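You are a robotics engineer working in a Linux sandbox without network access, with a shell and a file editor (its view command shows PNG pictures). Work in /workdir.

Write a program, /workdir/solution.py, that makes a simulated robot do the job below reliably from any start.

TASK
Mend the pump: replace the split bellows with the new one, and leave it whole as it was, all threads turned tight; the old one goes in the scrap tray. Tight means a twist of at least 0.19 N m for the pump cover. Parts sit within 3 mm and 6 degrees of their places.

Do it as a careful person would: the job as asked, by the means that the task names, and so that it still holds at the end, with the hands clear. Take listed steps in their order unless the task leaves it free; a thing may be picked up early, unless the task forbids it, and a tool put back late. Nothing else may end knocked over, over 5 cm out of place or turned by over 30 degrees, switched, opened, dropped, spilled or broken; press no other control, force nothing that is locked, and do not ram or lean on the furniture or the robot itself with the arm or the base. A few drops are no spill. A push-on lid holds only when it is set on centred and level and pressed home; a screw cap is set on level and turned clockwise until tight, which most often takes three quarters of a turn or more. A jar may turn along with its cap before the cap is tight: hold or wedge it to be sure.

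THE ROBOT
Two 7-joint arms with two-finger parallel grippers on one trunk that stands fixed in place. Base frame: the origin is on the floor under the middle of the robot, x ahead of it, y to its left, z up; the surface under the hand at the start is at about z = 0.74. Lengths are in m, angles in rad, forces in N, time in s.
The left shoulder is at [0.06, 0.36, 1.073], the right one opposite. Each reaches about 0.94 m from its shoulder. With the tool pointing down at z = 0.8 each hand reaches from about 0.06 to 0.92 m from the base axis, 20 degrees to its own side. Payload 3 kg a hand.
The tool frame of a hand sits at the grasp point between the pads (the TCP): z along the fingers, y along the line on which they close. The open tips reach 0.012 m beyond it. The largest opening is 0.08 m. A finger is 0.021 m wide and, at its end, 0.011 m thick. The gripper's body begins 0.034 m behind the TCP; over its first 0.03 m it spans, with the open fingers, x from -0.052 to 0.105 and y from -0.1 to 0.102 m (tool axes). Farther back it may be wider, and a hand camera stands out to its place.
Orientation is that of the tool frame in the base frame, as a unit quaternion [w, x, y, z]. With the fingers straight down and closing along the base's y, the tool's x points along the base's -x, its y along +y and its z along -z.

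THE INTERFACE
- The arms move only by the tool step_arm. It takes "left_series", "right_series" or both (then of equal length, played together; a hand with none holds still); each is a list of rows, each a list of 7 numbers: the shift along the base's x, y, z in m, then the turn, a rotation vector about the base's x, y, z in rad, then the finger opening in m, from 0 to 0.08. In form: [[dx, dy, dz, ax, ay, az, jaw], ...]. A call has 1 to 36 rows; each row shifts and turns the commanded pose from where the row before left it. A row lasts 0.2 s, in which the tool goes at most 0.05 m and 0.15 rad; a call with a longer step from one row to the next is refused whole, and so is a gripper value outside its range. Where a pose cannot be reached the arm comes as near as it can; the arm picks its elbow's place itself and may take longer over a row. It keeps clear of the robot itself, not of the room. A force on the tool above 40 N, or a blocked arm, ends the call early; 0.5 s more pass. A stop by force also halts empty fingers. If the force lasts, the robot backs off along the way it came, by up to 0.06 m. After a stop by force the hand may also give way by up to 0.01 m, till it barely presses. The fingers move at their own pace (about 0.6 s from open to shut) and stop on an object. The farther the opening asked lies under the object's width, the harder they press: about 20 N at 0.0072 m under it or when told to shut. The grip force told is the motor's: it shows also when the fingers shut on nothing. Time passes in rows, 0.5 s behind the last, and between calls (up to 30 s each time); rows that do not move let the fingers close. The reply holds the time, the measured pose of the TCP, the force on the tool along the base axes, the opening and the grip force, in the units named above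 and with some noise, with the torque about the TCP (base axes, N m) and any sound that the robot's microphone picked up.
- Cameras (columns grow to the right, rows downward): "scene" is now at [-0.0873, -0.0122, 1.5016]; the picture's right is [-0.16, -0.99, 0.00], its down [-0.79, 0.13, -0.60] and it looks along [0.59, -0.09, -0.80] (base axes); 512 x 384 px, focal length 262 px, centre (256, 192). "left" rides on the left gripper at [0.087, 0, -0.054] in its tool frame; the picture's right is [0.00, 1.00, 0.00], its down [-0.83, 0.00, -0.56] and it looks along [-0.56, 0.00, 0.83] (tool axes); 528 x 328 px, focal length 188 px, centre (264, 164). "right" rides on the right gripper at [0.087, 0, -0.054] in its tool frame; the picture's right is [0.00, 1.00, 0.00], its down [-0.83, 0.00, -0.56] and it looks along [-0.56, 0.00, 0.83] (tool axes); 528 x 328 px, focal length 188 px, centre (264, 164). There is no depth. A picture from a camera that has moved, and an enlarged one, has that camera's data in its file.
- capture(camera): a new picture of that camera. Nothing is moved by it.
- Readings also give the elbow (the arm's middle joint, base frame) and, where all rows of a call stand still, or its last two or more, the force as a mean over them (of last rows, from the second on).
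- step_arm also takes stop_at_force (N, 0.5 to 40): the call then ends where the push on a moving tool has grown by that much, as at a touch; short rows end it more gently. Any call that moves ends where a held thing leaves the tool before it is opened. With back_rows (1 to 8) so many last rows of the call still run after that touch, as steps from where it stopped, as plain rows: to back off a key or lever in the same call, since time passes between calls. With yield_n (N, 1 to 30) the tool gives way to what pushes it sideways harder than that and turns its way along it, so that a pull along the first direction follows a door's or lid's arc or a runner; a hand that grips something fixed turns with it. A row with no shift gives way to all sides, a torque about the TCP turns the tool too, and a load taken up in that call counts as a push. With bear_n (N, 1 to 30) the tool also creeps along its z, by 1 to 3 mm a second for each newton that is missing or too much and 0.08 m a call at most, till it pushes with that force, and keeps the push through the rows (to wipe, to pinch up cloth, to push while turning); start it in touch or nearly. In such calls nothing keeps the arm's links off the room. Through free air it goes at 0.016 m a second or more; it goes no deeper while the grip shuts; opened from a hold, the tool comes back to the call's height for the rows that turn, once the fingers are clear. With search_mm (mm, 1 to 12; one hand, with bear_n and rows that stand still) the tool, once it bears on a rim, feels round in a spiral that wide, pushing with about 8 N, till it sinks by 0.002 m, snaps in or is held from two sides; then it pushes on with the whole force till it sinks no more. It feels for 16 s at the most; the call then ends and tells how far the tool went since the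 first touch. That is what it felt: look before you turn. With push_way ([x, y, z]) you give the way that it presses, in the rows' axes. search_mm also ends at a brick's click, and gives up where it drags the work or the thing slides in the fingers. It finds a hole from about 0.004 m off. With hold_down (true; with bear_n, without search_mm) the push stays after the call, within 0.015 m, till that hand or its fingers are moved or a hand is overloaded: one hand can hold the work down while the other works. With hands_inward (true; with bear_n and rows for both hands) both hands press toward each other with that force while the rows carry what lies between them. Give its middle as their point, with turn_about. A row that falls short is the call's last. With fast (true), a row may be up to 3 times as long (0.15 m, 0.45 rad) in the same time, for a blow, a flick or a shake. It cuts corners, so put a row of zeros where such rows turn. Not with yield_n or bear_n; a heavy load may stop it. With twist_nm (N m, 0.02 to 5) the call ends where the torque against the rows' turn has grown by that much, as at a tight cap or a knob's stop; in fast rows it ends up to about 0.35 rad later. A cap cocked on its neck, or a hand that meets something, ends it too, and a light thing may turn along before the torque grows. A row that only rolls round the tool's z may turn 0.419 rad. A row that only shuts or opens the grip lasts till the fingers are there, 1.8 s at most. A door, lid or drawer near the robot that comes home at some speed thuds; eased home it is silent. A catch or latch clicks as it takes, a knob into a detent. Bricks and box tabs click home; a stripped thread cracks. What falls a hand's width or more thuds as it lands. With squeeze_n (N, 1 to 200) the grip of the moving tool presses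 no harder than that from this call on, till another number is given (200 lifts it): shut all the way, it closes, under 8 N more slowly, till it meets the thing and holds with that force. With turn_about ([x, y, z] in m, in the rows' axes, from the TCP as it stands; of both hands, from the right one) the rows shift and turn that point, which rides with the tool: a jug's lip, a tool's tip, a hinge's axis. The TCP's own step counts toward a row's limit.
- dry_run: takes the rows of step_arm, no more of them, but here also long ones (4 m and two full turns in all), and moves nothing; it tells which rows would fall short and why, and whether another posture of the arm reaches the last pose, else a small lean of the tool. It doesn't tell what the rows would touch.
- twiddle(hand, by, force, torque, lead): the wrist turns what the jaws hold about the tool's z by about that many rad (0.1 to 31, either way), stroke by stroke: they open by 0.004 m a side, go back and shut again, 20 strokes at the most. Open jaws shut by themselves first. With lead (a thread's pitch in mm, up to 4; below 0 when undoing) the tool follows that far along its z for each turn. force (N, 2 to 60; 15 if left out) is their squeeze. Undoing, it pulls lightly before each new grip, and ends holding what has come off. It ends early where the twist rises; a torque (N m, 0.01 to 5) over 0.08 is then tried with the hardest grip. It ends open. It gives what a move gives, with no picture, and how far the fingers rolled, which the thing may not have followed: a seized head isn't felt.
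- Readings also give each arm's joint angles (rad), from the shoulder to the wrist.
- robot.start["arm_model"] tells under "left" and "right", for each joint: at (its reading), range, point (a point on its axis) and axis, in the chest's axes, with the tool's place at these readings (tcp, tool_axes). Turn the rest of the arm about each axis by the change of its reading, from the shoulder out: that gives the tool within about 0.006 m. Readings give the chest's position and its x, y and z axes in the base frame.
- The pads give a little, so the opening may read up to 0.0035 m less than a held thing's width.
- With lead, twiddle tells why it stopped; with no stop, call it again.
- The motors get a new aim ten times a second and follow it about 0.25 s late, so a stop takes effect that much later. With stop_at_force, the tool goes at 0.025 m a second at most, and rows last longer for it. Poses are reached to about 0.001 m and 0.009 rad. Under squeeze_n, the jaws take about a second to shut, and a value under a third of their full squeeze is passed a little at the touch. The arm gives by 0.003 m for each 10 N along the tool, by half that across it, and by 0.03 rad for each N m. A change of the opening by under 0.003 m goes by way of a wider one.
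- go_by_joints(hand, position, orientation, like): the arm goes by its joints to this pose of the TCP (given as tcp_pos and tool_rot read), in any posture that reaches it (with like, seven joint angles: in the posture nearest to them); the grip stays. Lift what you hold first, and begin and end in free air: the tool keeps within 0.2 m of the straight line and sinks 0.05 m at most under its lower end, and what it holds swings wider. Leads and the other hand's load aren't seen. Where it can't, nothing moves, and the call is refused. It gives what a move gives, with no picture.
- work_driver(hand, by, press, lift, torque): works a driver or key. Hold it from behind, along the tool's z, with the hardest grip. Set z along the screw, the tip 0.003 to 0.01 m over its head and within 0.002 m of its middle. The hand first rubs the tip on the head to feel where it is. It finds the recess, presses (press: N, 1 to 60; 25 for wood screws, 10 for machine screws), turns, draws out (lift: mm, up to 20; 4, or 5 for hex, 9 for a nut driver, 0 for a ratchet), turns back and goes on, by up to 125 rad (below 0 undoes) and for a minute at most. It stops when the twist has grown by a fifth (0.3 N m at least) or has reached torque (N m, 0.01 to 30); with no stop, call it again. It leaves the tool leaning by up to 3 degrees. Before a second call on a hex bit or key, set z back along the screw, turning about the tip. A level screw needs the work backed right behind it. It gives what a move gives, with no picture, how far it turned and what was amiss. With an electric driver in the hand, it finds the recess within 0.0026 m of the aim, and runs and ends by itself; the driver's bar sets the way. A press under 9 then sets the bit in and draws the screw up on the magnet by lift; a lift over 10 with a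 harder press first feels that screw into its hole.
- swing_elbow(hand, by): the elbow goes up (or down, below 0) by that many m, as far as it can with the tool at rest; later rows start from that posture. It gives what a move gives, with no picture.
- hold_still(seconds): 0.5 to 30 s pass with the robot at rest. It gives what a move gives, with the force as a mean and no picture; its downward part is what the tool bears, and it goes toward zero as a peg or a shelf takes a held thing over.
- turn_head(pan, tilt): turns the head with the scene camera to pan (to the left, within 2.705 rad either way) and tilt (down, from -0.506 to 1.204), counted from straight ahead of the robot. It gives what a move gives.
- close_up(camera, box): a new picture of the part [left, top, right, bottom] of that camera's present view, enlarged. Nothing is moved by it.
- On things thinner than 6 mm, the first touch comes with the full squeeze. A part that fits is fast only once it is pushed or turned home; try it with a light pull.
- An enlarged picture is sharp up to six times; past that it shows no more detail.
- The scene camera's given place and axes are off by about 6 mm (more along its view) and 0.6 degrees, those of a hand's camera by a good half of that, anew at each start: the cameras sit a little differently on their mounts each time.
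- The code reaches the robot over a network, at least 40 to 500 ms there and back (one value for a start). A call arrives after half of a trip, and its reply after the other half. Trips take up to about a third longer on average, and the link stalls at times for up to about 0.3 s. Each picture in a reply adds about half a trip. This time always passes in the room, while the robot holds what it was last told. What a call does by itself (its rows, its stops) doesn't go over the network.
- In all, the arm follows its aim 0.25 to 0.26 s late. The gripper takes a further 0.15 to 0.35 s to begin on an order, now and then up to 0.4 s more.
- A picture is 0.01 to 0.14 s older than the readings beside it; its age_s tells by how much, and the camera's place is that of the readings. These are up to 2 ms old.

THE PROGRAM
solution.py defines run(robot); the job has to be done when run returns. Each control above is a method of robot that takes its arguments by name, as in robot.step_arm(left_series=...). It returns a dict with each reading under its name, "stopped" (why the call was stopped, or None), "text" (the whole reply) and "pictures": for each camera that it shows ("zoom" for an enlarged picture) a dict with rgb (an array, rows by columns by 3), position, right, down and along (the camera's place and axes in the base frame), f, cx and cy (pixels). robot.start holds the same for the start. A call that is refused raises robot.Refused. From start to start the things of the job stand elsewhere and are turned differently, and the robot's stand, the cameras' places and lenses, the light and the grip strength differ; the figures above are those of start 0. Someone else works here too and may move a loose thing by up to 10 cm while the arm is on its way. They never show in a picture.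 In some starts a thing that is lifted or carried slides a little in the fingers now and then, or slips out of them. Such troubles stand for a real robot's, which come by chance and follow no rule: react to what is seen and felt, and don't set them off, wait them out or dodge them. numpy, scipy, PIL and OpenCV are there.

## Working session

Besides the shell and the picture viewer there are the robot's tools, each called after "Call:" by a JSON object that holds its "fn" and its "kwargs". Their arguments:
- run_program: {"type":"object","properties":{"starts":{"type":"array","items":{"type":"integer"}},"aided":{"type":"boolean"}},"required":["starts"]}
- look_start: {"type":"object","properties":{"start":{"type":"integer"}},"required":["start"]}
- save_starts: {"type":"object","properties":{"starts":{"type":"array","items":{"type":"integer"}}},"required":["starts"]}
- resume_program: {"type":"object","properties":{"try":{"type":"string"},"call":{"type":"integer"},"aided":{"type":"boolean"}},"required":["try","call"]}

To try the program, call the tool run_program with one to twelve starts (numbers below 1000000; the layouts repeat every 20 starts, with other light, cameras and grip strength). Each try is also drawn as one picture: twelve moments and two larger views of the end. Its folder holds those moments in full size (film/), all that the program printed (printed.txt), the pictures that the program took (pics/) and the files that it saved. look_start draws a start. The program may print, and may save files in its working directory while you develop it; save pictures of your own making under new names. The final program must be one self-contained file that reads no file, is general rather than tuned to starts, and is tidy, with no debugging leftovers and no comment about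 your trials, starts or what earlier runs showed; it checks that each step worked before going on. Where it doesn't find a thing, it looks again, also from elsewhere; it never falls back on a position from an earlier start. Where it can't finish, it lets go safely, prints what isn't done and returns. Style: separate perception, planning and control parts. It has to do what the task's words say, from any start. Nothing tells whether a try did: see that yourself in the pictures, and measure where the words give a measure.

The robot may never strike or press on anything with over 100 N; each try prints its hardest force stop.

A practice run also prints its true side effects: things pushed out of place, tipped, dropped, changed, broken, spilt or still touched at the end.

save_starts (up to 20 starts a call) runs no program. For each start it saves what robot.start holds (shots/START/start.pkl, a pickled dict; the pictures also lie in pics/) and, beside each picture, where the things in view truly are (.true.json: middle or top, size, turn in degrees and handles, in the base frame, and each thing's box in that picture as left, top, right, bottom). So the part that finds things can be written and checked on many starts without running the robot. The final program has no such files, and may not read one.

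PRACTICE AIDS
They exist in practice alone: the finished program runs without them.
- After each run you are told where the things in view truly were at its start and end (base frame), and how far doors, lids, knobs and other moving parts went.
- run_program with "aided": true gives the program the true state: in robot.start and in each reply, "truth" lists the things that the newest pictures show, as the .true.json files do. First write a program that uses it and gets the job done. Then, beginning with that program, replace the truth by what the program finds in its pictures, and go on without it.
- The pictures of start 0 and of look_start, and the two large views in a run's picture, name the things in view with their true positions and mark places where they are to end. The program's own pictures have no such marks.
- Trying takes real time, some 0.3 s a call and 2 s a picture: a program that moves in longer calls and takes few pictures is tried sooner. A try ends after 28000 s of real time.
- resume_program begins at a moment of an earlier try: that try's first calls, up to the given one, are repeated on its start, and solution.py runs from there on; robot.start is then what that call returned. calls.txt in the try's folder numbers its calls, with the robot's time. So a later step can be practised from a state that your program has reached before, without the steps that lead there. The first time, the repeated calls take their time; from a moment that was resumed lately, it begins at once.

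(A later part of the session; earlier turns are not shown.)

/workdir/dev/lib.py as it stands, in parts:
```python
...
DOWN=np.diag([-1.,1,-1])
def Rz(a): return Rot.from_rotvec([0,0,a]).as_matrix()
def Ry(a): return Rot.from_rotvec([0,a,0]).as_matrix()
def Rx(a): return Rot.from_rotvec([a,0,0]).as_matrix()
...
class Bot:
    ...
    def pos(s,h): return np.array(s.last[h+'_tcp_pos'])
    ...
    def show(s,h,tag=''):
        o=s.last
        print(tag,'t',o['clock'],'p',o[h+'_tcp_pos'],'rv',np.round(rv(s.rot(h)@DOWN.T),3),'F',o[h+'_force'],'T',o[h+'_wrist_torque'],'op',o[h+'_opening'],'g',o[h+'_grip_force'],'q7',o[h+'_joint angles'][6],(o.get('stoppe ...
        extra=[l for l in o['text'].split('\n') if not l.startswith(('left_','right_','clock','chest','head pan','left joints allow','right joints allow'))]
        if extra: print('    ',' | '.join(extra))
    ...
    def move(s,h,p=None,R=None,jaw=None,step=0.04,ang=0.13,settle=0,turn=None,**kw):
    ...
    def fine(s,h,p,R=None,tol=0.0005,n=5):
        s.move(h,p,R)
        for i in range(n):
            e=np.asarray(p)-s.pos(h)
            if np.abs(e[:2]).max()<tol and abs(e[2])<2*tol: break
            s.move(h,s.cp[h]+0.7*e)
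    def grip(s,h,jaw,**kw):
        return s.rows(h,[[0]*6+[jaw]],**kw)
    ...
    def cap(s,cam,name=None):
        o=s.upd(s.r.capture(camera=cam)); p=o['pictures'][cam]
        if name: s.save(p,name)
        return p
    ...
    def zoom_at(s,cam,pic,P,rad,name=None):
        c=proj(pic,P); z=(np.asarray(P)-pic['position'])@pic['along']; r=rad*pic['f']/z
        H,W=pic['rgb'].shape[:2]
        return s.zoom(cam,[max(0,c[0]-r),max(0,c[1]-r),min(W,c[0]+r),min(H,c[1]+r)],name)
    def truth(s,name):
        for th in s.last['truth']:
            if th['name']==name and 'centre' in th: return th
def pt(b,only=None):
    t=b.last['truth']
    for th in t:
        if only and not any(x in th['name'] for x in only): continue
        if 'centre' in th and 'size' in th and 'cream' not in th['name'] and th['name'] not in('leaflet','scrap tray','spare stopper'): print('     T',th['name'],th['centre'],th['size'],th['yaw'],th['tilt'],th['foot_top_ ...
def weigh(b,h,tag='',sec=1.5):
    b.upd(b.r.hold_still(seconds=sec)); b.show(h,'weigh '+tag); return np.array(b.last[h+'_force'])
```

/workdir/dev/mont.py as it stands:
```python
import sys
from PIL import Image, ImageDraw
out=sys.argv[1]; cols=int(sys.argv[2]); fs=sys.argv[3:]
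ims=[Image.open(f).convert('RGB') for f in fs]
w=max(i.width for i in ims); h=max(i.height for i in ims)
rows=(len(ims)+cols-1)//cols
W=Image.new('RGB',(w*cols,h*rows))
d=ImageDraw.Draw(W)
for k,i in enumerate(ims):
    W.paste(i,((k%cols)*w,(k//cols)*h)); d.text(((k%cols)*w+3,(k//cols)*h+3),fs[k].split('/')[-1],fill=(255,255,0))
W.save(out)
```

```bash
cd /workdir/runs/009_start2; cat printed.txt | grep -v 'new bellows' | cut -c1-200 | tail -n +14 | head -40;  python3 ../../dev/mont.py ../../m2.png 3 a[0-9].png b[0-9].png
```

```text
     T pump cover [0.431, -0.07, 0.819] [0.12, 0.12, 0.026] 83.0 0 [0.806, 0.833]
     T pump lid housing [0.421, -0.07, 0.779] [0.12, 0.168, 0.058] -89.0 0 [0.75, 0.808]
weigh lifted t 40.2 p [0.4316, -0.07, 0.8349] rv [0.00e+00 3.00e-03 3.14e+00] F [1.1, 0.2, -0.9] T [0.0, 0.07, 0.04] op 0.0568 g 27.6 q7 -2.054 
     T pump cover [0.432, -0.07, 0.823] [0.12, 0.12, 0.026] 83.0 0 [0.809, 0.836]
     T pump lid housing [0.421, -0.07, 0.779] [0.12, 0.168, 0.058] -89.0 0 [0.75, 0.808]
weigh lifted t 44.5 p [0.4315, -0.0695, 0.8935] rv [0.00e+00 3.00e-03 3.14e+00] F [-0.9, -0.1, -1.9] T [0.01, -0.03, -0.01] op 0.0568 g 27.9 q7 -2.264 
     T pressure plate [0.431, -0.07, 0.792] [0.092, 0.09, 0.014] -89.0 0 [0.785, 0.799]
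     T pump button [0.431, -0.07, 0.818] [0.052, 0.051, 0.024] -89.0 0 [0.806, 0.83]
     T pump cover [0.431, -0.07, 0.882] [0.12, 0.12, 0.026] 83.0 0 [0.868, 0.895]
     T split bellows [0.431, -0.07, 0.778] [0.088, 0.088, 0.046] -89.0 0 [0.755, 0.801]
     T pump lid housing [0.421, -0.07, 0.779] [0.12, 0.168, 0.058] -89.0 0 [0.75, 0.808]
 t 50.0 p [0.5001, -0.372, 0.899] rv [-0.004 -0.002  0.   ] F [-0.1, 1.0, 0.3] T [-0.04, 0.02, -0.02] op 0.0568 g 27.2 q7 -0.024 
 t 51.2 p [0.5017, -0.3706, 0.7815] rv [-0.002 -0.006  0.   ] F [0.5, 0.0, -0.7] T [-0.04, 0.0, -0.01] op 0.0568 g 27.9 q7 0.22 
 t 53.4 p [0.4998, -0.3708, 0.7651] rv [-0.002 -0.002  0.   ] F [-0.5, -0.3, 0.7] T [-0.01, -0.03, 0.0] op 0.0568 g 27.7 q7 0.243 stopped in row 8 (ri
     stopped in row 8 (right hand): the force on the tool changed by as much as was asked; the commanded pose now lies on the row's line, as far along as the tool got
 t 54.7 p [0.4999, -0.3708, 0.7651] rv [-0.002 -0.002  0.   ] F [-0.1, -0.5, -0.2] T [-0.03, 0.02, 0.01] op 0.0794 g 0.0 q7 0.243 
 t 56.1 p [0.4972, -0.3676, 0.902] rv [ 0.006 -0.002  0.   ] F [-0.3, -0.6, 0.5] T [0.01, 0.07, 0.0] op 0.0794 g 0.2 q7 -0.04 
     T pump button [0.431, -0.07, 0.818] [0.052, 0.051, 0.024] -89.0 0 [0.806, 0.83]
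     T pump cover [0.5, -0.371, 0.753] [0.12, 0.12, 0.026] -97.0 0 [0.74, 0.766]
     T pump lid housing [0.421, -0.07, 0.779] [0.12, 0.168, 0.058] -89.0 0 [0.75, 0.808]
 t 58.8 p [0.4495, -0.0692, 0.9007] rv [ 0.002  0.002 -0.002] F [0.7, -0.7, -0.2] T [0.04, 0.02, 0.01] op 0.0794 g 0.1 q7 0.744 
     T pressure plate [0.431, -0.07, 0.792] [0.092, 0.09, 0.014] -89.0 0 [0.785, 0.799]
     T pump button [0.431, -0.07, 0.818] [0.052, 0.051, 0.024] -89.0 0 [0.806, 0.83]
     T pump cover [0.5, -0.371, 0.753] [0.12, 0.12, 0.026] -97.0 0 [0.74, 0.766]
     T split bellows [0.431, -0.07, 0.778] [0.088, 0.088, 0.046] -89.0 0 [0.755, 0.801]
     T pump lid housing [0.421, -0.07, 0.779] [0.12, 0.168, 0.058] -89.0 0 [0.75, 0.808]
grip button t 67.0 p [0.4299, -0.0704, 0.8257] rv [ 0.004  0.002 -0.002] F [0.1, -0.9, -0.5] T [-0.02, 0.01, 0.01] op 0.0437 g 10.7 q7 0.965 
weigh lifted t 71.5 p [0.4287, -0.0707, 0.885] rv [ 0.004  0.002 -0.002] F [0.1, 0.2, -0.5] T [-0.02, -0.01, -0.01] op 0.0437 g 11.2 q7 0.782 
     T pressure plate [0.431, -0.07, 0.792] [0.092, 0.09, 0.014] -89.0 0 [0.785, 0.799]
     T vent valve [0.431, -0.07, 0.807] [0.024, 0.024, 0.029] -89.0 0 [0.793, 0.822]
     T valve spring [0.431, -0.07, 0.814] [0.014, 0.013, 0.02] -89.0 0 [0.804, 0.824]
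     T pump button [0.43, -0.071, 0.878] [0.052, 0.051, 0.024] -89.0 0 [0.865, 0.89]
     T pump cover [0.5, -0.371, 0.753] [0.12, 0.12, 0.026] -97.0 0 [0.74, 0.766]
     T split bellows [0.431, -0.07, 0.778] [0.088, 0.088, 0.046] -89.0 0 [0.755, 0.801]
     T pump lid housing [0.421, -0.07, 0.779] [0.12, 0.168, 0.058] -89.0 0 [0.75, 0.808]
     T pressure plate [0.431, -0.07, 0.792] [0.092, 0.09, 0.014] -89.0 0 [0.785, 0.799]
     T vent valve [0.431, -0.07, 0.807] [0.024, 0.024, 0.029] -89.0 0 [0.793, 0.822]
     T valve spring [0.431, -0.07, 0.814] [0.014, 0.013, 0.02] -89.0 0 [0.804, 0.824]
     T pump button [0.43, -0.071, 0.878] [0.052, 0.051, 0.024] -89.0 0 [0.865, 0.89]
     T pump cover [0.5, -0.371, 0.753] [0.12, 0.12, 0.026] -97.0 0 [0.74, 0.766]
```

View /workdir/m2.png

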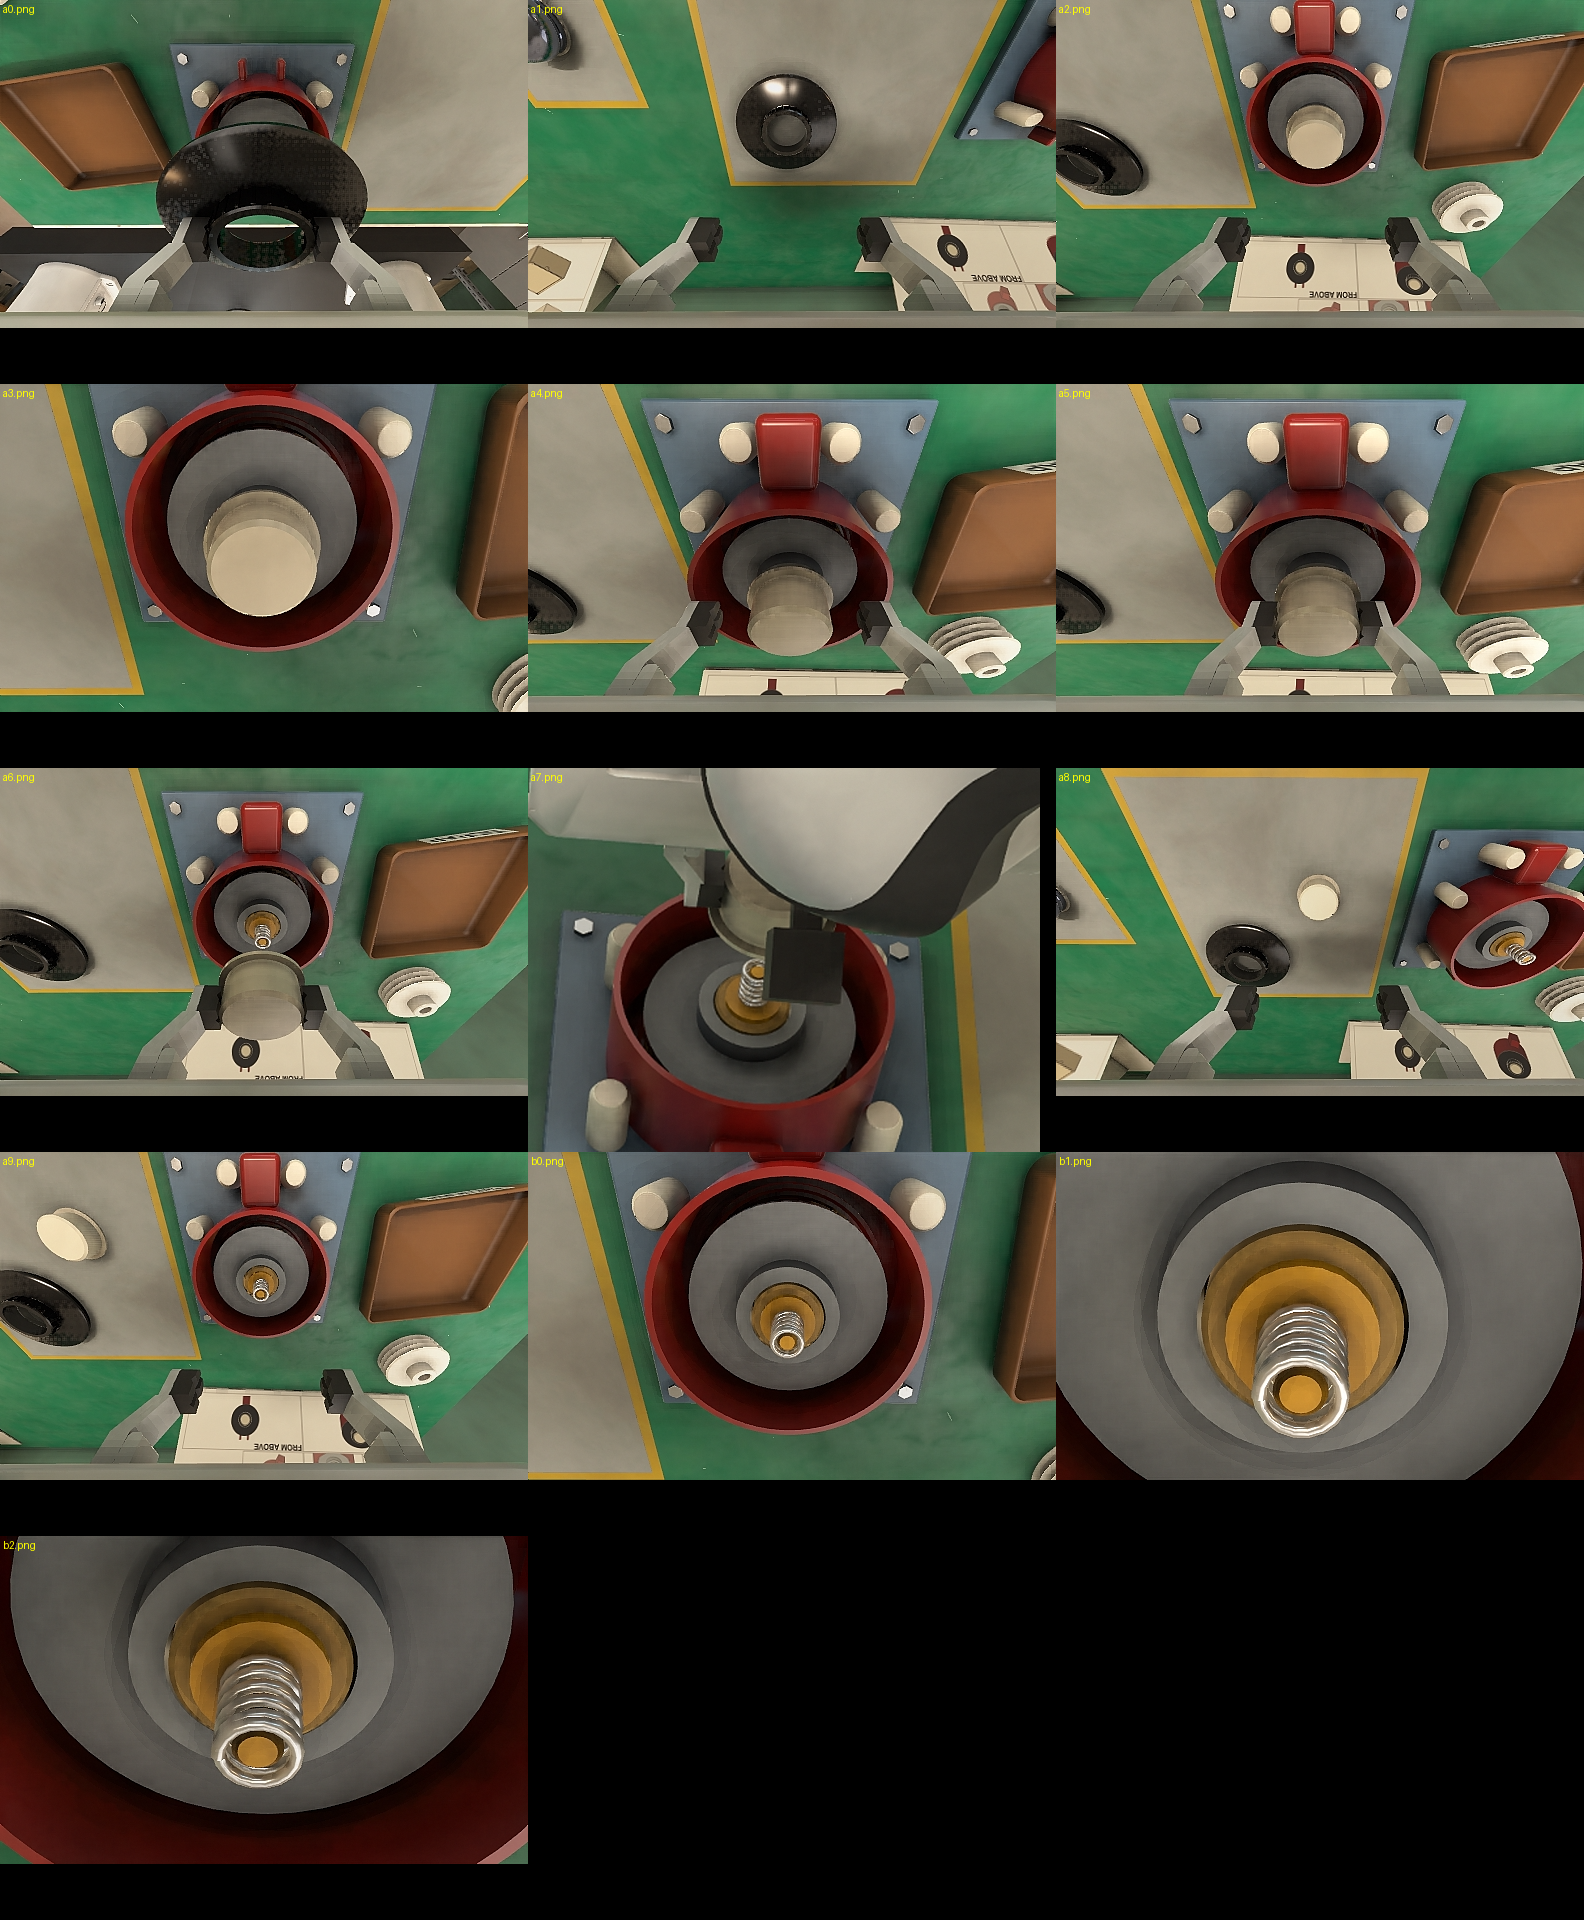

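```bash
cd /workdir; cat > dev/e8.py <<'EOF'
def run(robot):
    b=Bot(robot)
    h='right'
    b.cap(h)
    P=np.array(b.truth('valve spring')['centre']); P[2]=0
    # left hand camera looks sideways at a spot over the pump
    S=P+[0,0,0.89]
    b.move('left',[P[0],0.25,1.0],Rz(-np.pi/2)@DOWN)
    b.move('left',[P[0],P[1]+0.17,0.965],Rx(-0.974)@Rz(-np.pi/2)@DOWN); b.show('left')
    def take(name,tag,z,opening,sq,dest,zd,rad):
        b.move(h,P+[0,0,0.87],DOWN,jaw=opening)
        b.fine(h,P+[0,0,z]); b.cap(h,tag+'0')
        b.grip(h,0.0,squeeze_n=sq); b.show(h,'grip '+name)
        b.move(h,P+[0,0,0.90],step=0.01); b.show(h,'up'); p=b.cap(h,tag+'1'); pt(b,[name])
        b.zoom_at(h,p,b.pos(h)-[0,0,0.01],rad,tag+'2')
        p=b.cap('left'); b.zoom_at('left',p,b.pos(h)-[0,0,0.015],rad,tag+'3')
        b.move(h,list(dest)+[0.90]); b.move(h,list(dest)+[zd+0.015])
        b.move(h,list(dest)+[zd-0.01],step=0.002,stop_at_force=2); b.show(h,'down')
        b.grip(h,opening)
        b.move(h,list(dest)+[0.86]); p=b.cap(h); pt(b,[name]); b.zoom_at(h,p,list(dest)+[0.75],rad,tag+'4')
        b.move(h,P+[0.02,0,0.88]); p=b.cap(h); b.zoom_at(h,p,P+[0,0,0.79],0.06,tag+'5')
    take('spring','s',0.822,0.035,5,(0.34,-0.27),0.758,0.025)
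    take('valve','v',0.821,0.03,5,(0.34,-0.33),0.768,0.025)
    take('plate','p',0.8025,0.06,10,(0.39,-0.41),0.757,0.05)
    take('split','o',0.801,0.05,10,(0.51,-0.245),0.786,0.05)
    b.move(h,P+[0.07,0,0.87],Ry(0.597)@DOWN); p=b.cap(h); b.zoom_at(h,p,P+[0,0,0.77],0.07,'h0')
    pt(b)
EOF
cat dev/lib.py dev/e8.py > solution.py
```

```text
(no output)
```

Call:
{"fn": "resume_program", "kwargs": {"try": "009_start2", "call": 63, "aided": true}}

```text
start 2: the program ran to its end; ended at 196 s after 94 calls; force stops 0; side effects: none; picture: runs/010_start2/film.png
truly, at the start (base frame, m): new bellows middle [0.584, 0.165, 0.763], turned 28.0 degrees; pump button middle [0.43, -0.07, 0.818], turned -90.0 degrees; pump cover middle [0.43, -0.07, 0.814], turned -90.0 degrees; scrap tray top [0.427, 0.122, 0.744], turned -82.0 degrees; leaflet middle [0.774, -0.003, 0.873], turned -93.0 degrees; pump lid housing middle [0.42, -0.07, 0.779], turned -90.0 degrees; scrap tray middle [0.427, 0.122, 0.755], turned -82.0 degrees
truly, at the end (base frame, m): new bellows middle [0.584, 0.165, 0.763], turned 28.0 degrees; pressure plate middle [0.389, -0.41, 0.747], turned -89.0 degrees; vent valve middle [0.339, -0.33, 0.754], turned -90.0 degrees; valve spring middle [0.341, -0.273, 0.75], turned -77.0 degrees; pump button middle [0.401, -0.268, 0.752], turned -90.0 degrees; pump cover middle [0.5, -0.371, 0.753], turned -100.0 degrees; split bellows middle [0.511, -0.244, 0.763], turned -85.0 degrees; scrap tray top [0.427, 0.122, 0.744], turned -82.0 degrees; pump lid housing middle [0.421, -0.07, 0.779], turned -90.0 degrees; scrap tray middle [0.427, 0.122, 0.755], turned -82.0 degrees; leaflet middle [0.774, -0.003, 0.873], turned -93.0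 degrees
truly, parts that move: cream spares box left inner wall turns from 90 (shut) to 0 (open) degrees: 0 at the start, 0 to 0 on the way, 0 at the end; cream spares box left wall top turns from 90 (shut) to 0 (open) degrees: 0 at the start, 0 to 0 on the way, 0 at the end; cream spares box left back ear turns from 90 (shut) to 0 (open) degrees: 0 at the start, 0 to 0 on the way, 0 at the end; cream spares box left outer wall turns from 90 (shut) to 0 (open) degrees: -0 at the start, -0 to -0 on the way, -0 at the end; cream spares box left lid wing turns from 90 (shut) to 0 (open) degrees: 0 at the start, 0 to 0 on the way, 0 at the end; cream spares box left front ear turns from 90 (shut) to 0 (open) degrees: -0 at the start, -0 to -0 on the way, -0 at the end
d by as much as was asked; the commanded pose now lies on the row's line, as far along as the tool got
     T vent valve [0.339, -0.33, 0.754] [0.024, 0.024, 0.029] -90.0 0 [0.74, 0.769]
     T valve spring [0.341, -0.273, 0.75] [0.014, 0.013, 0.02] -77.0 0 [0.74, 0.76]
grip plate t 153.8 p [0.4307, -0.07, 0.8027] rv [-0.004  0.004 -0.006] F [0.4, -0.2, 0.6] T [-0.03, -0.01, 0.03] op 0.0455 g 10.9 q7 -0.138 
up t 156.5 p [0.4317, -0.0684, 0.9005] rv [-0.004  0.004 -0.006] F [1.1, -0.9, 0.0] T [-0.02, -0.01, 0.0] op 0.0455 g 11.2 q7 -0.016 
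     T pressure plate [0.432, -0.068, 0.89] [0.092, 0.09, 0.014] -89.0 0 [0.883, 0.897]
down t 164.5 p [0.3894, -0.4097, 0.7578] rv [ 0.     0.004 -0.004] F [0.3, 0.8, -0.1] T [0.04, 0.0, 0.03] op 0.0455 g 11.1 q7 -1.178 stopped in row 10 (r
     stopped in row 10 (right hand): the force on the tool changed by as much as was asked; the commanded pose now lies on the row's line, as far along as the tool got
     T pressure plate [0.389, -0.41, 0.747] [0.092, 0.09, 0.014] -89.0 0 [0.74, 0.754]
grip split t 178.4 p [0.4309, -0.0702, 0.8014] rv [-0.004  0.     0.002] F [-0.2, 0.0, -0.2] T [-0.01, 0.03, -0.02] op 0.0313 g 10.5 q7 -0.115 
up t 181.0 p [0.4307, -0.0701, 0.8999] rv [-0.004  0.     0.002] F [-0.1, 0.0, -0.4] T [0.01, -0.01, 0.0] op 0.0313 g 10.4 q7 0.03 
     T split bellows [0.43, -0.071, 0.877] [0.088, 0.088, 0.046] -90.0 0 [0.854, 0.9]
down t 187.9 p [0.5111, -0.2444, 0.7876] rv [-0.004  0.     0.002] F [-0.2, -0.1, 0.6] T [-0.02, 0.04, 0.01] op 0.0312 g 9.8 q7 -0.524 stopped in row 9 (ri
     stopped in row 9 (right hand): the force on the tool changed by as much as was asked; the commanded pose now lies on the row's line, as far along as the tool got
     T split bellows [0.511, -0.244, 0.763] [0.088, 0.088, 0.046] -85.0 0 [0.74, 0.786]
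     T new bellows [0.584, 0.165, 0.763] [0.088, 0.088, 0.046] 28.0 0 [0.74, 0.786]
     T pressure plate [0.389, -0.41, 0.747] [0.092, 0.09, 0.014] -89.0 0 [0.74, 0.754]
     T vent valve [0.339, -0.33, 0.754] [0.024, 0.024, 0.029] -90.0 0 [0.74, 0.769]
     T valve spring [0.341, -0.273, 0.75] [0.014, 0.013, 0.02] -77.0 0 [0.74, 0.76]
     T pump button [0.401, -0.268, 0.752] [0.052, 0.051, 0.024] -90.0 0 [0.74, 0.764]
     T pump cover [0.5, -0.371, 0.753] [0.12, 0.12, 0.026] -100.0 0 [0.74, 0.766]
     T split bellows [0.511, -0.244, 0.763] [0.088, 0.088, 0.046] -85.0 0 [0.74, 0.786]
     T pump lid housing [0.421, -0.07, 0.779] [0.12, 0.168, 0.058] -90.0 0 [0.75, 0.808]
```

```bash
cd /workdir/runs/010_start2; cat printed.txt | grep -v 'new bellows' | cut -c1-200 | head -30;  python3 ../../dev/mont.py ../../m2.png 4 [svpo][2-5].png h0.png
```

```text
 t 91.5 p [0.4319, 0.1014, 0.9663] rv [-0.759 -0.755 -1.436] F [-0.4, 0.1, 0.7] T [-0.01, 0.0, 0.0] op 0.0799 g 0.0 q7 -2.344 
grip spring t 102.3 p [0.4312, -0.0704, 0.8211] rv [ 0.004 -0.002  0.002] F [-0.4, 1.2, -0.5] T [0.0, 0.02, -0.02] op 0.014 g 3.9 q7 1.026 
up t 105.1 p [0.4312, -0.0732, 0.8998] rv [ 0.006 -0.004  0.002] F [-0.3, 0.1, -0.3] T [-0.01, 0.0, 0.02] op 0.0136 g 4.2 q7 0.747 
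     T valve spring [0.431, -0.073, 0.893] [0.014, 0.013, 0.02] -80.0 1 [0.882, 0.903]
down t 113.4 p [0.3412, -0.2733, 0.7569] rv [0.002 0.    0.002] F [-0.1, 0.4, 0.2] T [0.0, -0.01, -0.02] op 0.0135 g 3.5 q7 1.34 stopped in row 10 (r
     stopped in row 10 (right hand): the force on the tool changed by as much as was asked; the commanded pose now lies on the row's line, as far along as the tool got
     T valve spring [0.341, -0.273, 0.75] [0.014, 0.013, 0.02] -77.0 0 [0.74, 0.76]
grip valve t 131.5 p [0.4311, -0.0713, 0.8212] rv [ 0.004 -0.004  0.002] F [0.6, -0.2, -0.5] T [0.03, 0.06, -0.01] op 0.0067 g 16.8 q7 1.159 
up t 133.8 p [0.4295, -0.0704, 0.9003] rv [ 0.004 -0.004  0.   ] F [-0.7, -0.5, -0.2] T [0.03, 0.0, 0.01] op 0.0067 g 17.1 q7 0.888 
     T vent valve [0.429, -0.07, 0.887] [0.024, 0.024, 0.029] -90.0 0 [0.872, 0.901]
     T valve spring [0.341, -0.273, 0.75] [0.014, 0.013, 0.02] -77.0 0 [0.74, 0.76]
down t 142.1 p [0.3395, -0.3299, 0.768] rv [ 0.004 -0.004  0.002] F [0.5, -0.4, 0.1] T [-0.01, 0.0, 0.0] op 0.0067 g 17.0 q7 -0.995 stopped in row 10 (r
     stopped in row 10 (right hand): the force on the tool changed by as much as was asked; the commanded pose now lies on the row's line, as far along as the tool got
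     T vent valve [0.339, -0.33, 0.754] [0.024, 0.024, 0.029] -90.0 0 [0.74, 0.769]
     T valve spring [0.341, -0.273, 0.75] [0.014, 0.013, 0.02] -77.0 0 [0.74, 0.76]
grip plate t 153.8 p [0.4307, -0.07, 0.8027] rv [-0.004  0.004 -0.006] F [0.4, -0.2, 0.6] T [-0.03, -0.01, 0.03] op 0.0455 g 10.9 q7 -0.138 
up t 156.5 p [0.4317, -0.0684, 0.9005] rv [-0.004  0.004 -0.006] F [1.1, -0.9, 0.0] T [-0.02, -0.01, 0.0] op 0.0455 g 11.2 q7 -0.016 
     T pressure plate [0.432, -0.068, 0.89] [0.092, 0.09, 0.014] -89.0 0 [0.883, 0.897]
down t 164.5 p [0.3894, -0.4097, 0.7578] rv [ 0.     0.004 -0.004] F [0.3, 0.8, -0.1] T [0.04, 0.0, 0.03] op 0.0455 g 11.1 q7 -1.178 stopped in row 10 (r
     stopped in row 10 (right hand): the force on the tool changed by as much as was asked; the commanded pose now lies on the row's line, as far along as the tool got
     T pressure plate [0.389, -0.41, 0.747] [0.092, 0.09, 0.014] -89.0 0 [0.74, 0.754]
grip split t 178.4 p [0.4309, -0.0702, 0.8014] rv [-0.004  0.     0.002] F [-0.2, 0.0, -0.2] T [-0.01, 0.03, -0.02] op 0.0313 g 10.5 q7 -0.115 
up t 181.0 p [0.4307, -0.0701, 0.8999] rv [-0.004  0.     0.002] F [-0.1, 0.0, -0.4] T [0.01, -0.01, 0.0] op 0.0313 g 10.4 q7 0.03 
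     T split bellows [0.43, -0.071, 0.877] [0.088, 0.088, 0.046] -90.0 0 [0.854, 0.9]
down t 187.9 p [0.5111, -0.2444, 0.7876] rv [-0.004  0.     0.002] F [-0.2, -0.1, 0.6] T [-0.02, 0.04, 0.01] op 0.0312 g 9.8 q7 -0.524 stopped in row 9 (ri
     stopped in row 9 (right hand): the force on the tool changed by as much as was asked; the commanded pose now lies on the row's line, as far along as the tool got
     T split bellows [0.511, -0.244, 0.763] [0.088, 0.088, 0.046] -85.0 0 [0.74, 0.786]
     T pressure plate [0.389, -0.41, 0.747] [0.092, 0.09, 0.014] -89.0 0 [0.74, 0.754]
     T vent valve [0.339, -0.33, 0.754] [0.024, 0.024, 0.029] -90.0 0 [0.74, 0.769]
     T valve spring [0.341, -0.273, 0.75] [0.014, 0.013, 0.02] -77.0 0 [0.74, 0.76]
```

View /workdir/m2.png

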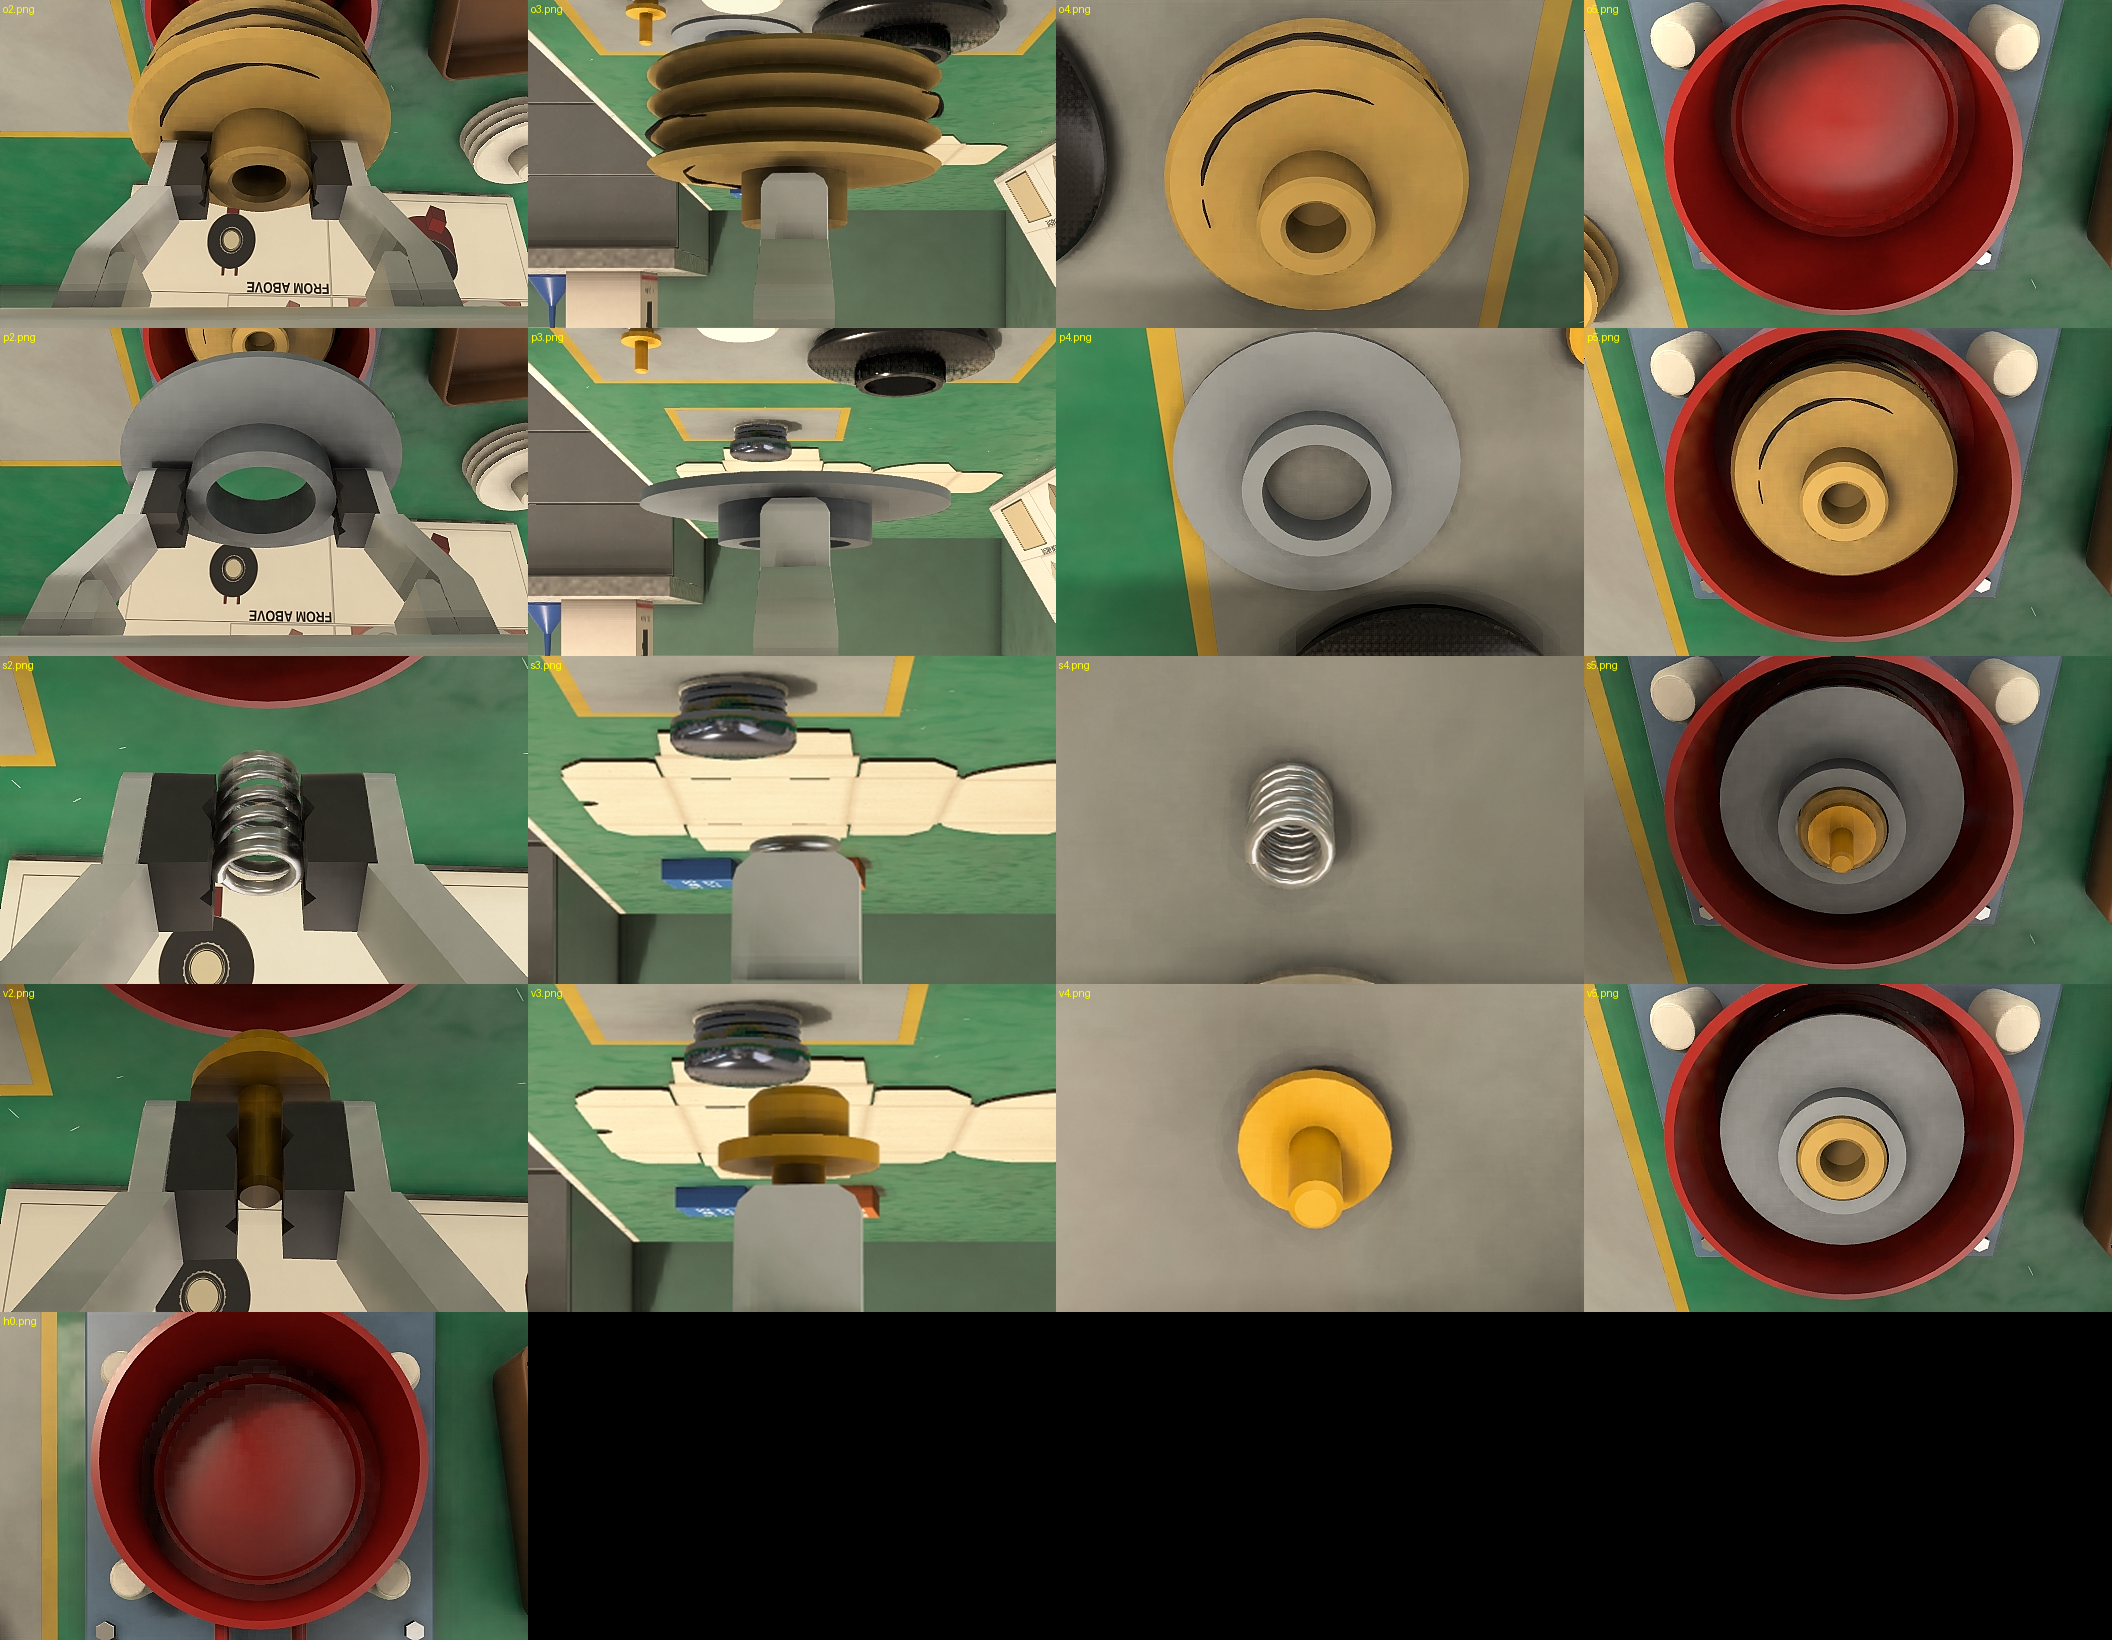

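```bash
cd /workdir; cat > dev/e9.py <<'EOF'
def run(robot):
    b=Bot(robot)
    h='right'
    b.move(h,b.pos(h)+[0,0,0.05],DOWN)
    b.move('left',[0.45,0.3,1.05],Rz(-np.pi/2)@DOWN)
    b.move('left',[0.45,0.4,1.1],DOWN)
    b.cap(h)
    P=np.array(b.truth('pump lid housing')['centre'])+[0.01,0,0]; P[2]=0
    def put(name,tag,src,dz,opening,sq,ztop,height,off=(0,0)):
        b.move(h,list(src)+[0.89],DOWN,jaw=opening); b.cap(h)
        t=b.truth(name); c=t['centre']; top=t['foot_top_z'][1]
        b.move(h,[c[0],c[1],top+0.03]); b.fine(h,[c[0],c[1],top+dz])
        b.grip(h,0.0,squeeze_n=sq); b.show(h,'grip '+name)
        b.move(h,[c[0],c[1],0.89],step=0.02)
        b.move(h,P+[0,0,0.89]); b.cap(h); pt(b,[name])
        Q=P+[off[0],off[1],0]
        b.fine(h,Q+[0,0,ztop+dz+height]); b.cap(h,tag+'0'); pt(b,[name])
        b.move(h,b.cp[h]-[0,0,height+0.003],step=0.002,stop_at_force=3); b.show(h,'down, want %.4f'%(ztop+dz)); b.cap(h,tag+'1');pt(b,[name,'hous'])
        if name=='pump cover': return
        b.grip(h,opening)
        b.move(h,P+[0,0,0.89]); p=b.cap(h); pt(b,[name]); b.zoom_at(h,p,P+[0,0,ztop],0.04,tag+'2')
    put('new bellows','n',(0.584,0.165),0.0005,0.05,10,0.801,0.015)
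    put('pressure plate','p',(0.39,-0.41),0.0035,0.06,10,0.799,0.02)
    put('vent valve','v',(0.34,-0.33),-0.001,0.03,10,0.822,0.012)
    put('valve spring','s',(0.34,-0.27),-0.001,0.035,10,0.824,0.022)
    put('pump button','b',(0.40,-0.27),-0.004,0.065,10,0.830,0.022)
    b.move(h,turn=0.0)
    put('pump cover','c',(0.5,-0.37),-0.001,0.08,30,0.8325,0.028)
    for k in range(4):
        b.grip(h,0.075)
        b.move(h,turn=np.pi,ang=0.4); b.show(h,'back')
        b.grip(h,0.0,squeeze_n=40); b.show(h,'grip')
        for i in range(4):
            o=b.move(h,b.cp[h]-[0,0,0.0005],turn=-np.pi/4,ang=0.1,settle=0,twist_nm=0.3); b.show(h,'turn')
            b.cap(h); pt(b,['cover','hous'])
            if o['stopped']: break
        if o['stopped']: break
    weigh(b,h)
    b.grip(h,0.08)
    b.move(h,P+[0,0,0.95]); b.cap(h); pt(b)
EOF
cat dev/lib.py dev/e9.py > solution.py; tail -1 runs/010_start2/calls.txt
```

```text
157 196.2 s close_up
```

Call:
{"fn": "resume_program", "kwargs": {"try": "010_start2", "call": 157, "aided": true}}

```text
start 2: the program ran to its end; ended at 419 s after 181 calls; force stops 1, the hardest at 40 N; side effects: none; picture: runs/011_start2/film.png
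truly, at the start (base frame, m): new bellows middle [0.584, 0.165, 0.763], turned 28.0 degrees; pump button middle [0.43, -0.07, 0.818], turned -90.0 degrees; pump cover middle [0.43, -0.07, 0.814], turned -90.0 degrees; scrap tray top [0.427, 0.122, 0.744], turned -82.0 degrees; leaflet middle [0.774, -0.003, 0.873], turned -93.0 degrees; pump lid housing middle [0.42, -0.07, 0.779], turned -90.0 degrees; scrap tray middle [0.427, 0.122, 0.755], turned -82.0 degrees
truly, at the end (base frame, m): new bellows middle [0.432, -0.069, 0.778], turned 33.0 degrees; pressure plate middle [0.432, -0.069, 0.792], turned -88.0 degrees; pump button middle [0.432, -0.07, 0.818], turned -87.0 degrees; pump cover middle [0.431, -0.071, 0.817], turned 76.0 degrees; split bellows middle [0.512, -0.245, 0.763], turned -84.0 degrees; scrap tray top [0.427, 0.122, 0.744], turned -82.0 degrees; pump lid housing middle [0.421, -0.071, 0.779], turned -90.0 degrees; scrap tray middle [0.427, 0.122, 0.755], turned -82.0 degrees; leaflet middle [0.774, -0.003, 0.873], turned -93.0 degrees
truly, parts that move: cream spares box left inner wall turns from 90 (shut) to 0 (open) degrees: 0 at the start, 0 to 0 on the way, 0 at the end; cream spares box left outer wall turns from 90 (shut) to 0 (open) degrees: -0 at the start, -0 to -0 on the way, -0 at the end; cream spares box left back ear turns from 90 (shut) to 0 (open) degrees: 0 at the start, 0 to 0 on the way, 0 at the end; cream spares box left lid wing turns from 90 (shut) to 0 (open) degrees: 0 at the start, 0 to 0 on the way, 0 at the end; cream spares box left wall top turns from 90 (shut) to 0 (open) degrees: 0 at the start, 0 to 0 on the way, 0 at the end
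.058] -92.0 0 [0.75, 0.808]
back t 401.0 p [0.4301, -0.0702, 0.8304] rv [ 3.000e-03 -0.000e+00 -3.122e+00] F [-1.7, -2.9, 8.4] T [-0.03, 0.06, 0.04] op 0.0748 g 0.0 q7 -2.848 
     stops so far: 1, the hardest at 40 N
grip t 402.7 p [0.4305, -0.0702, 0.8304] rv [ 3.000e-03 -0.000e+00 -3.126e+00] F [0.0, -1.5, 10.5] T [-0.05, 0.07, 0.01] op 0.0563 g 41.4 q7 -2.845 
     stops so far: 1, the hardest at 40 N
turn t 405.0 p [0.431, -0.0696, 0.8297] rv [-0.003  0.     2.373] F [-4.1, -0.5, 10.5] T [-0.12, 0.09, 0.0] op 0.0563 g 40.9 q7 -2.169 
     stops so far: 1, the hardest at 40 N
     T pump cover [0.432, -0.07, 0.819] [0.12, 0.12, 0.026] -149.0 0 [0.805, 0.832]
     T pump lid housing [0.422, -0.07, 0.779] [0.12, 0.168, 0.058] -90.0 0 [0.75, 0.808]
turn t 407.5 p [0.4315, -0.0694, 0.8292] rv [0.    0.    1.591] F [0.5, 1.2, 11.2] T [-0.09, 0.1, 0.03] op 0.0563 g 40.6 q7 -1.482 
     stops so far: 1, the hardest at 40 N
     T pump cover [0.432, -0.07, 0.818] [0.12, 0.12, 0.026] 166.0 0 [0.805, 0.831]
     T pump lid housing [0.422, -0.07, 0.779] [0.12, 0.168, 0.058] -90.0 0 [0.75, 0.808]
turn t 410.0 p [0.4319, -0.0697, 0.8288] rv [0.    0.    0.803] F [0.4, 0.0, 13.4] T [-0.13, 0.1, 0.0] op 0.0563 g 40.9 q7 -0.784 
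     stops so far: 1, the hardest at 40 N
     T pump cover [0.432, -0.07, 0.818] [0.12, 0.12, 0.026] 121.0 0 [0.804, 0.831]
     T pump lid housing [0.422, -0.07, 0.779] [0.12, 0.168, 0.058] -90.0 0 [0.75, 0.808]
turn t 412.5 p [0.4318, -0.0702, 0.8281] rv [ 0.002 -0.002  0.02 ] F [-0.8, 1.2, 13.9] T [-0.07, 0.08, 0.0] op 0.0563 g 41.0 q7 -0.079 
     stops so far: 1, the hardest at 40 N
     T pump cover [0.431, -0.07, 0.817] [0.12, 0.12, 0.026] 76.0 0 [0.804, 0.83]
     T pump lid housing [0.421, -0.07, 0.779] [0.12, 0.168, 0.058] -90.0 0 [0.75, 0.808]
weigh  t 414.9 p [0.4318, -0.0703, 0.8281] rv [ 0.002 -0.002  0.02 ] F [-1.0, 0.9, 14.2] T [-0.06, 0.09, 0.01] op 0.0563 g 40.5 q7 -0.079 
     stops so far: 1, the hardest at 40 N
     T new bellows [0.432, -0.069, 0.778] [0.088, 0.088, 0.046] 33.0 0 [0.755, 0.801]
     T pressure plate [0.432, -0.069, 0.792] [0.092, 0.09, 0.014] -88.0 0 [0.785, 0.799]
     T pump button [0.432, -0.07, 0.818] [0.052, 0.051, 0.024] -87.0 0 [0.806, 0.83]
     T pump cover [0.431, -0.071, 0.817] [0.12, 0.12, 0.026] 76.0 0 [0.804, 0.83]
     T split bellows [0.512, -0.245, 0.763] [0.088, 0.088, 0.046] -84.0 0 [0.74, 0.786]
     T pump lid housing [0.421, -0.071, 0.779] [0.12, 0.168, 0.058] -90.0 0 [0.75, 0.808]
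```

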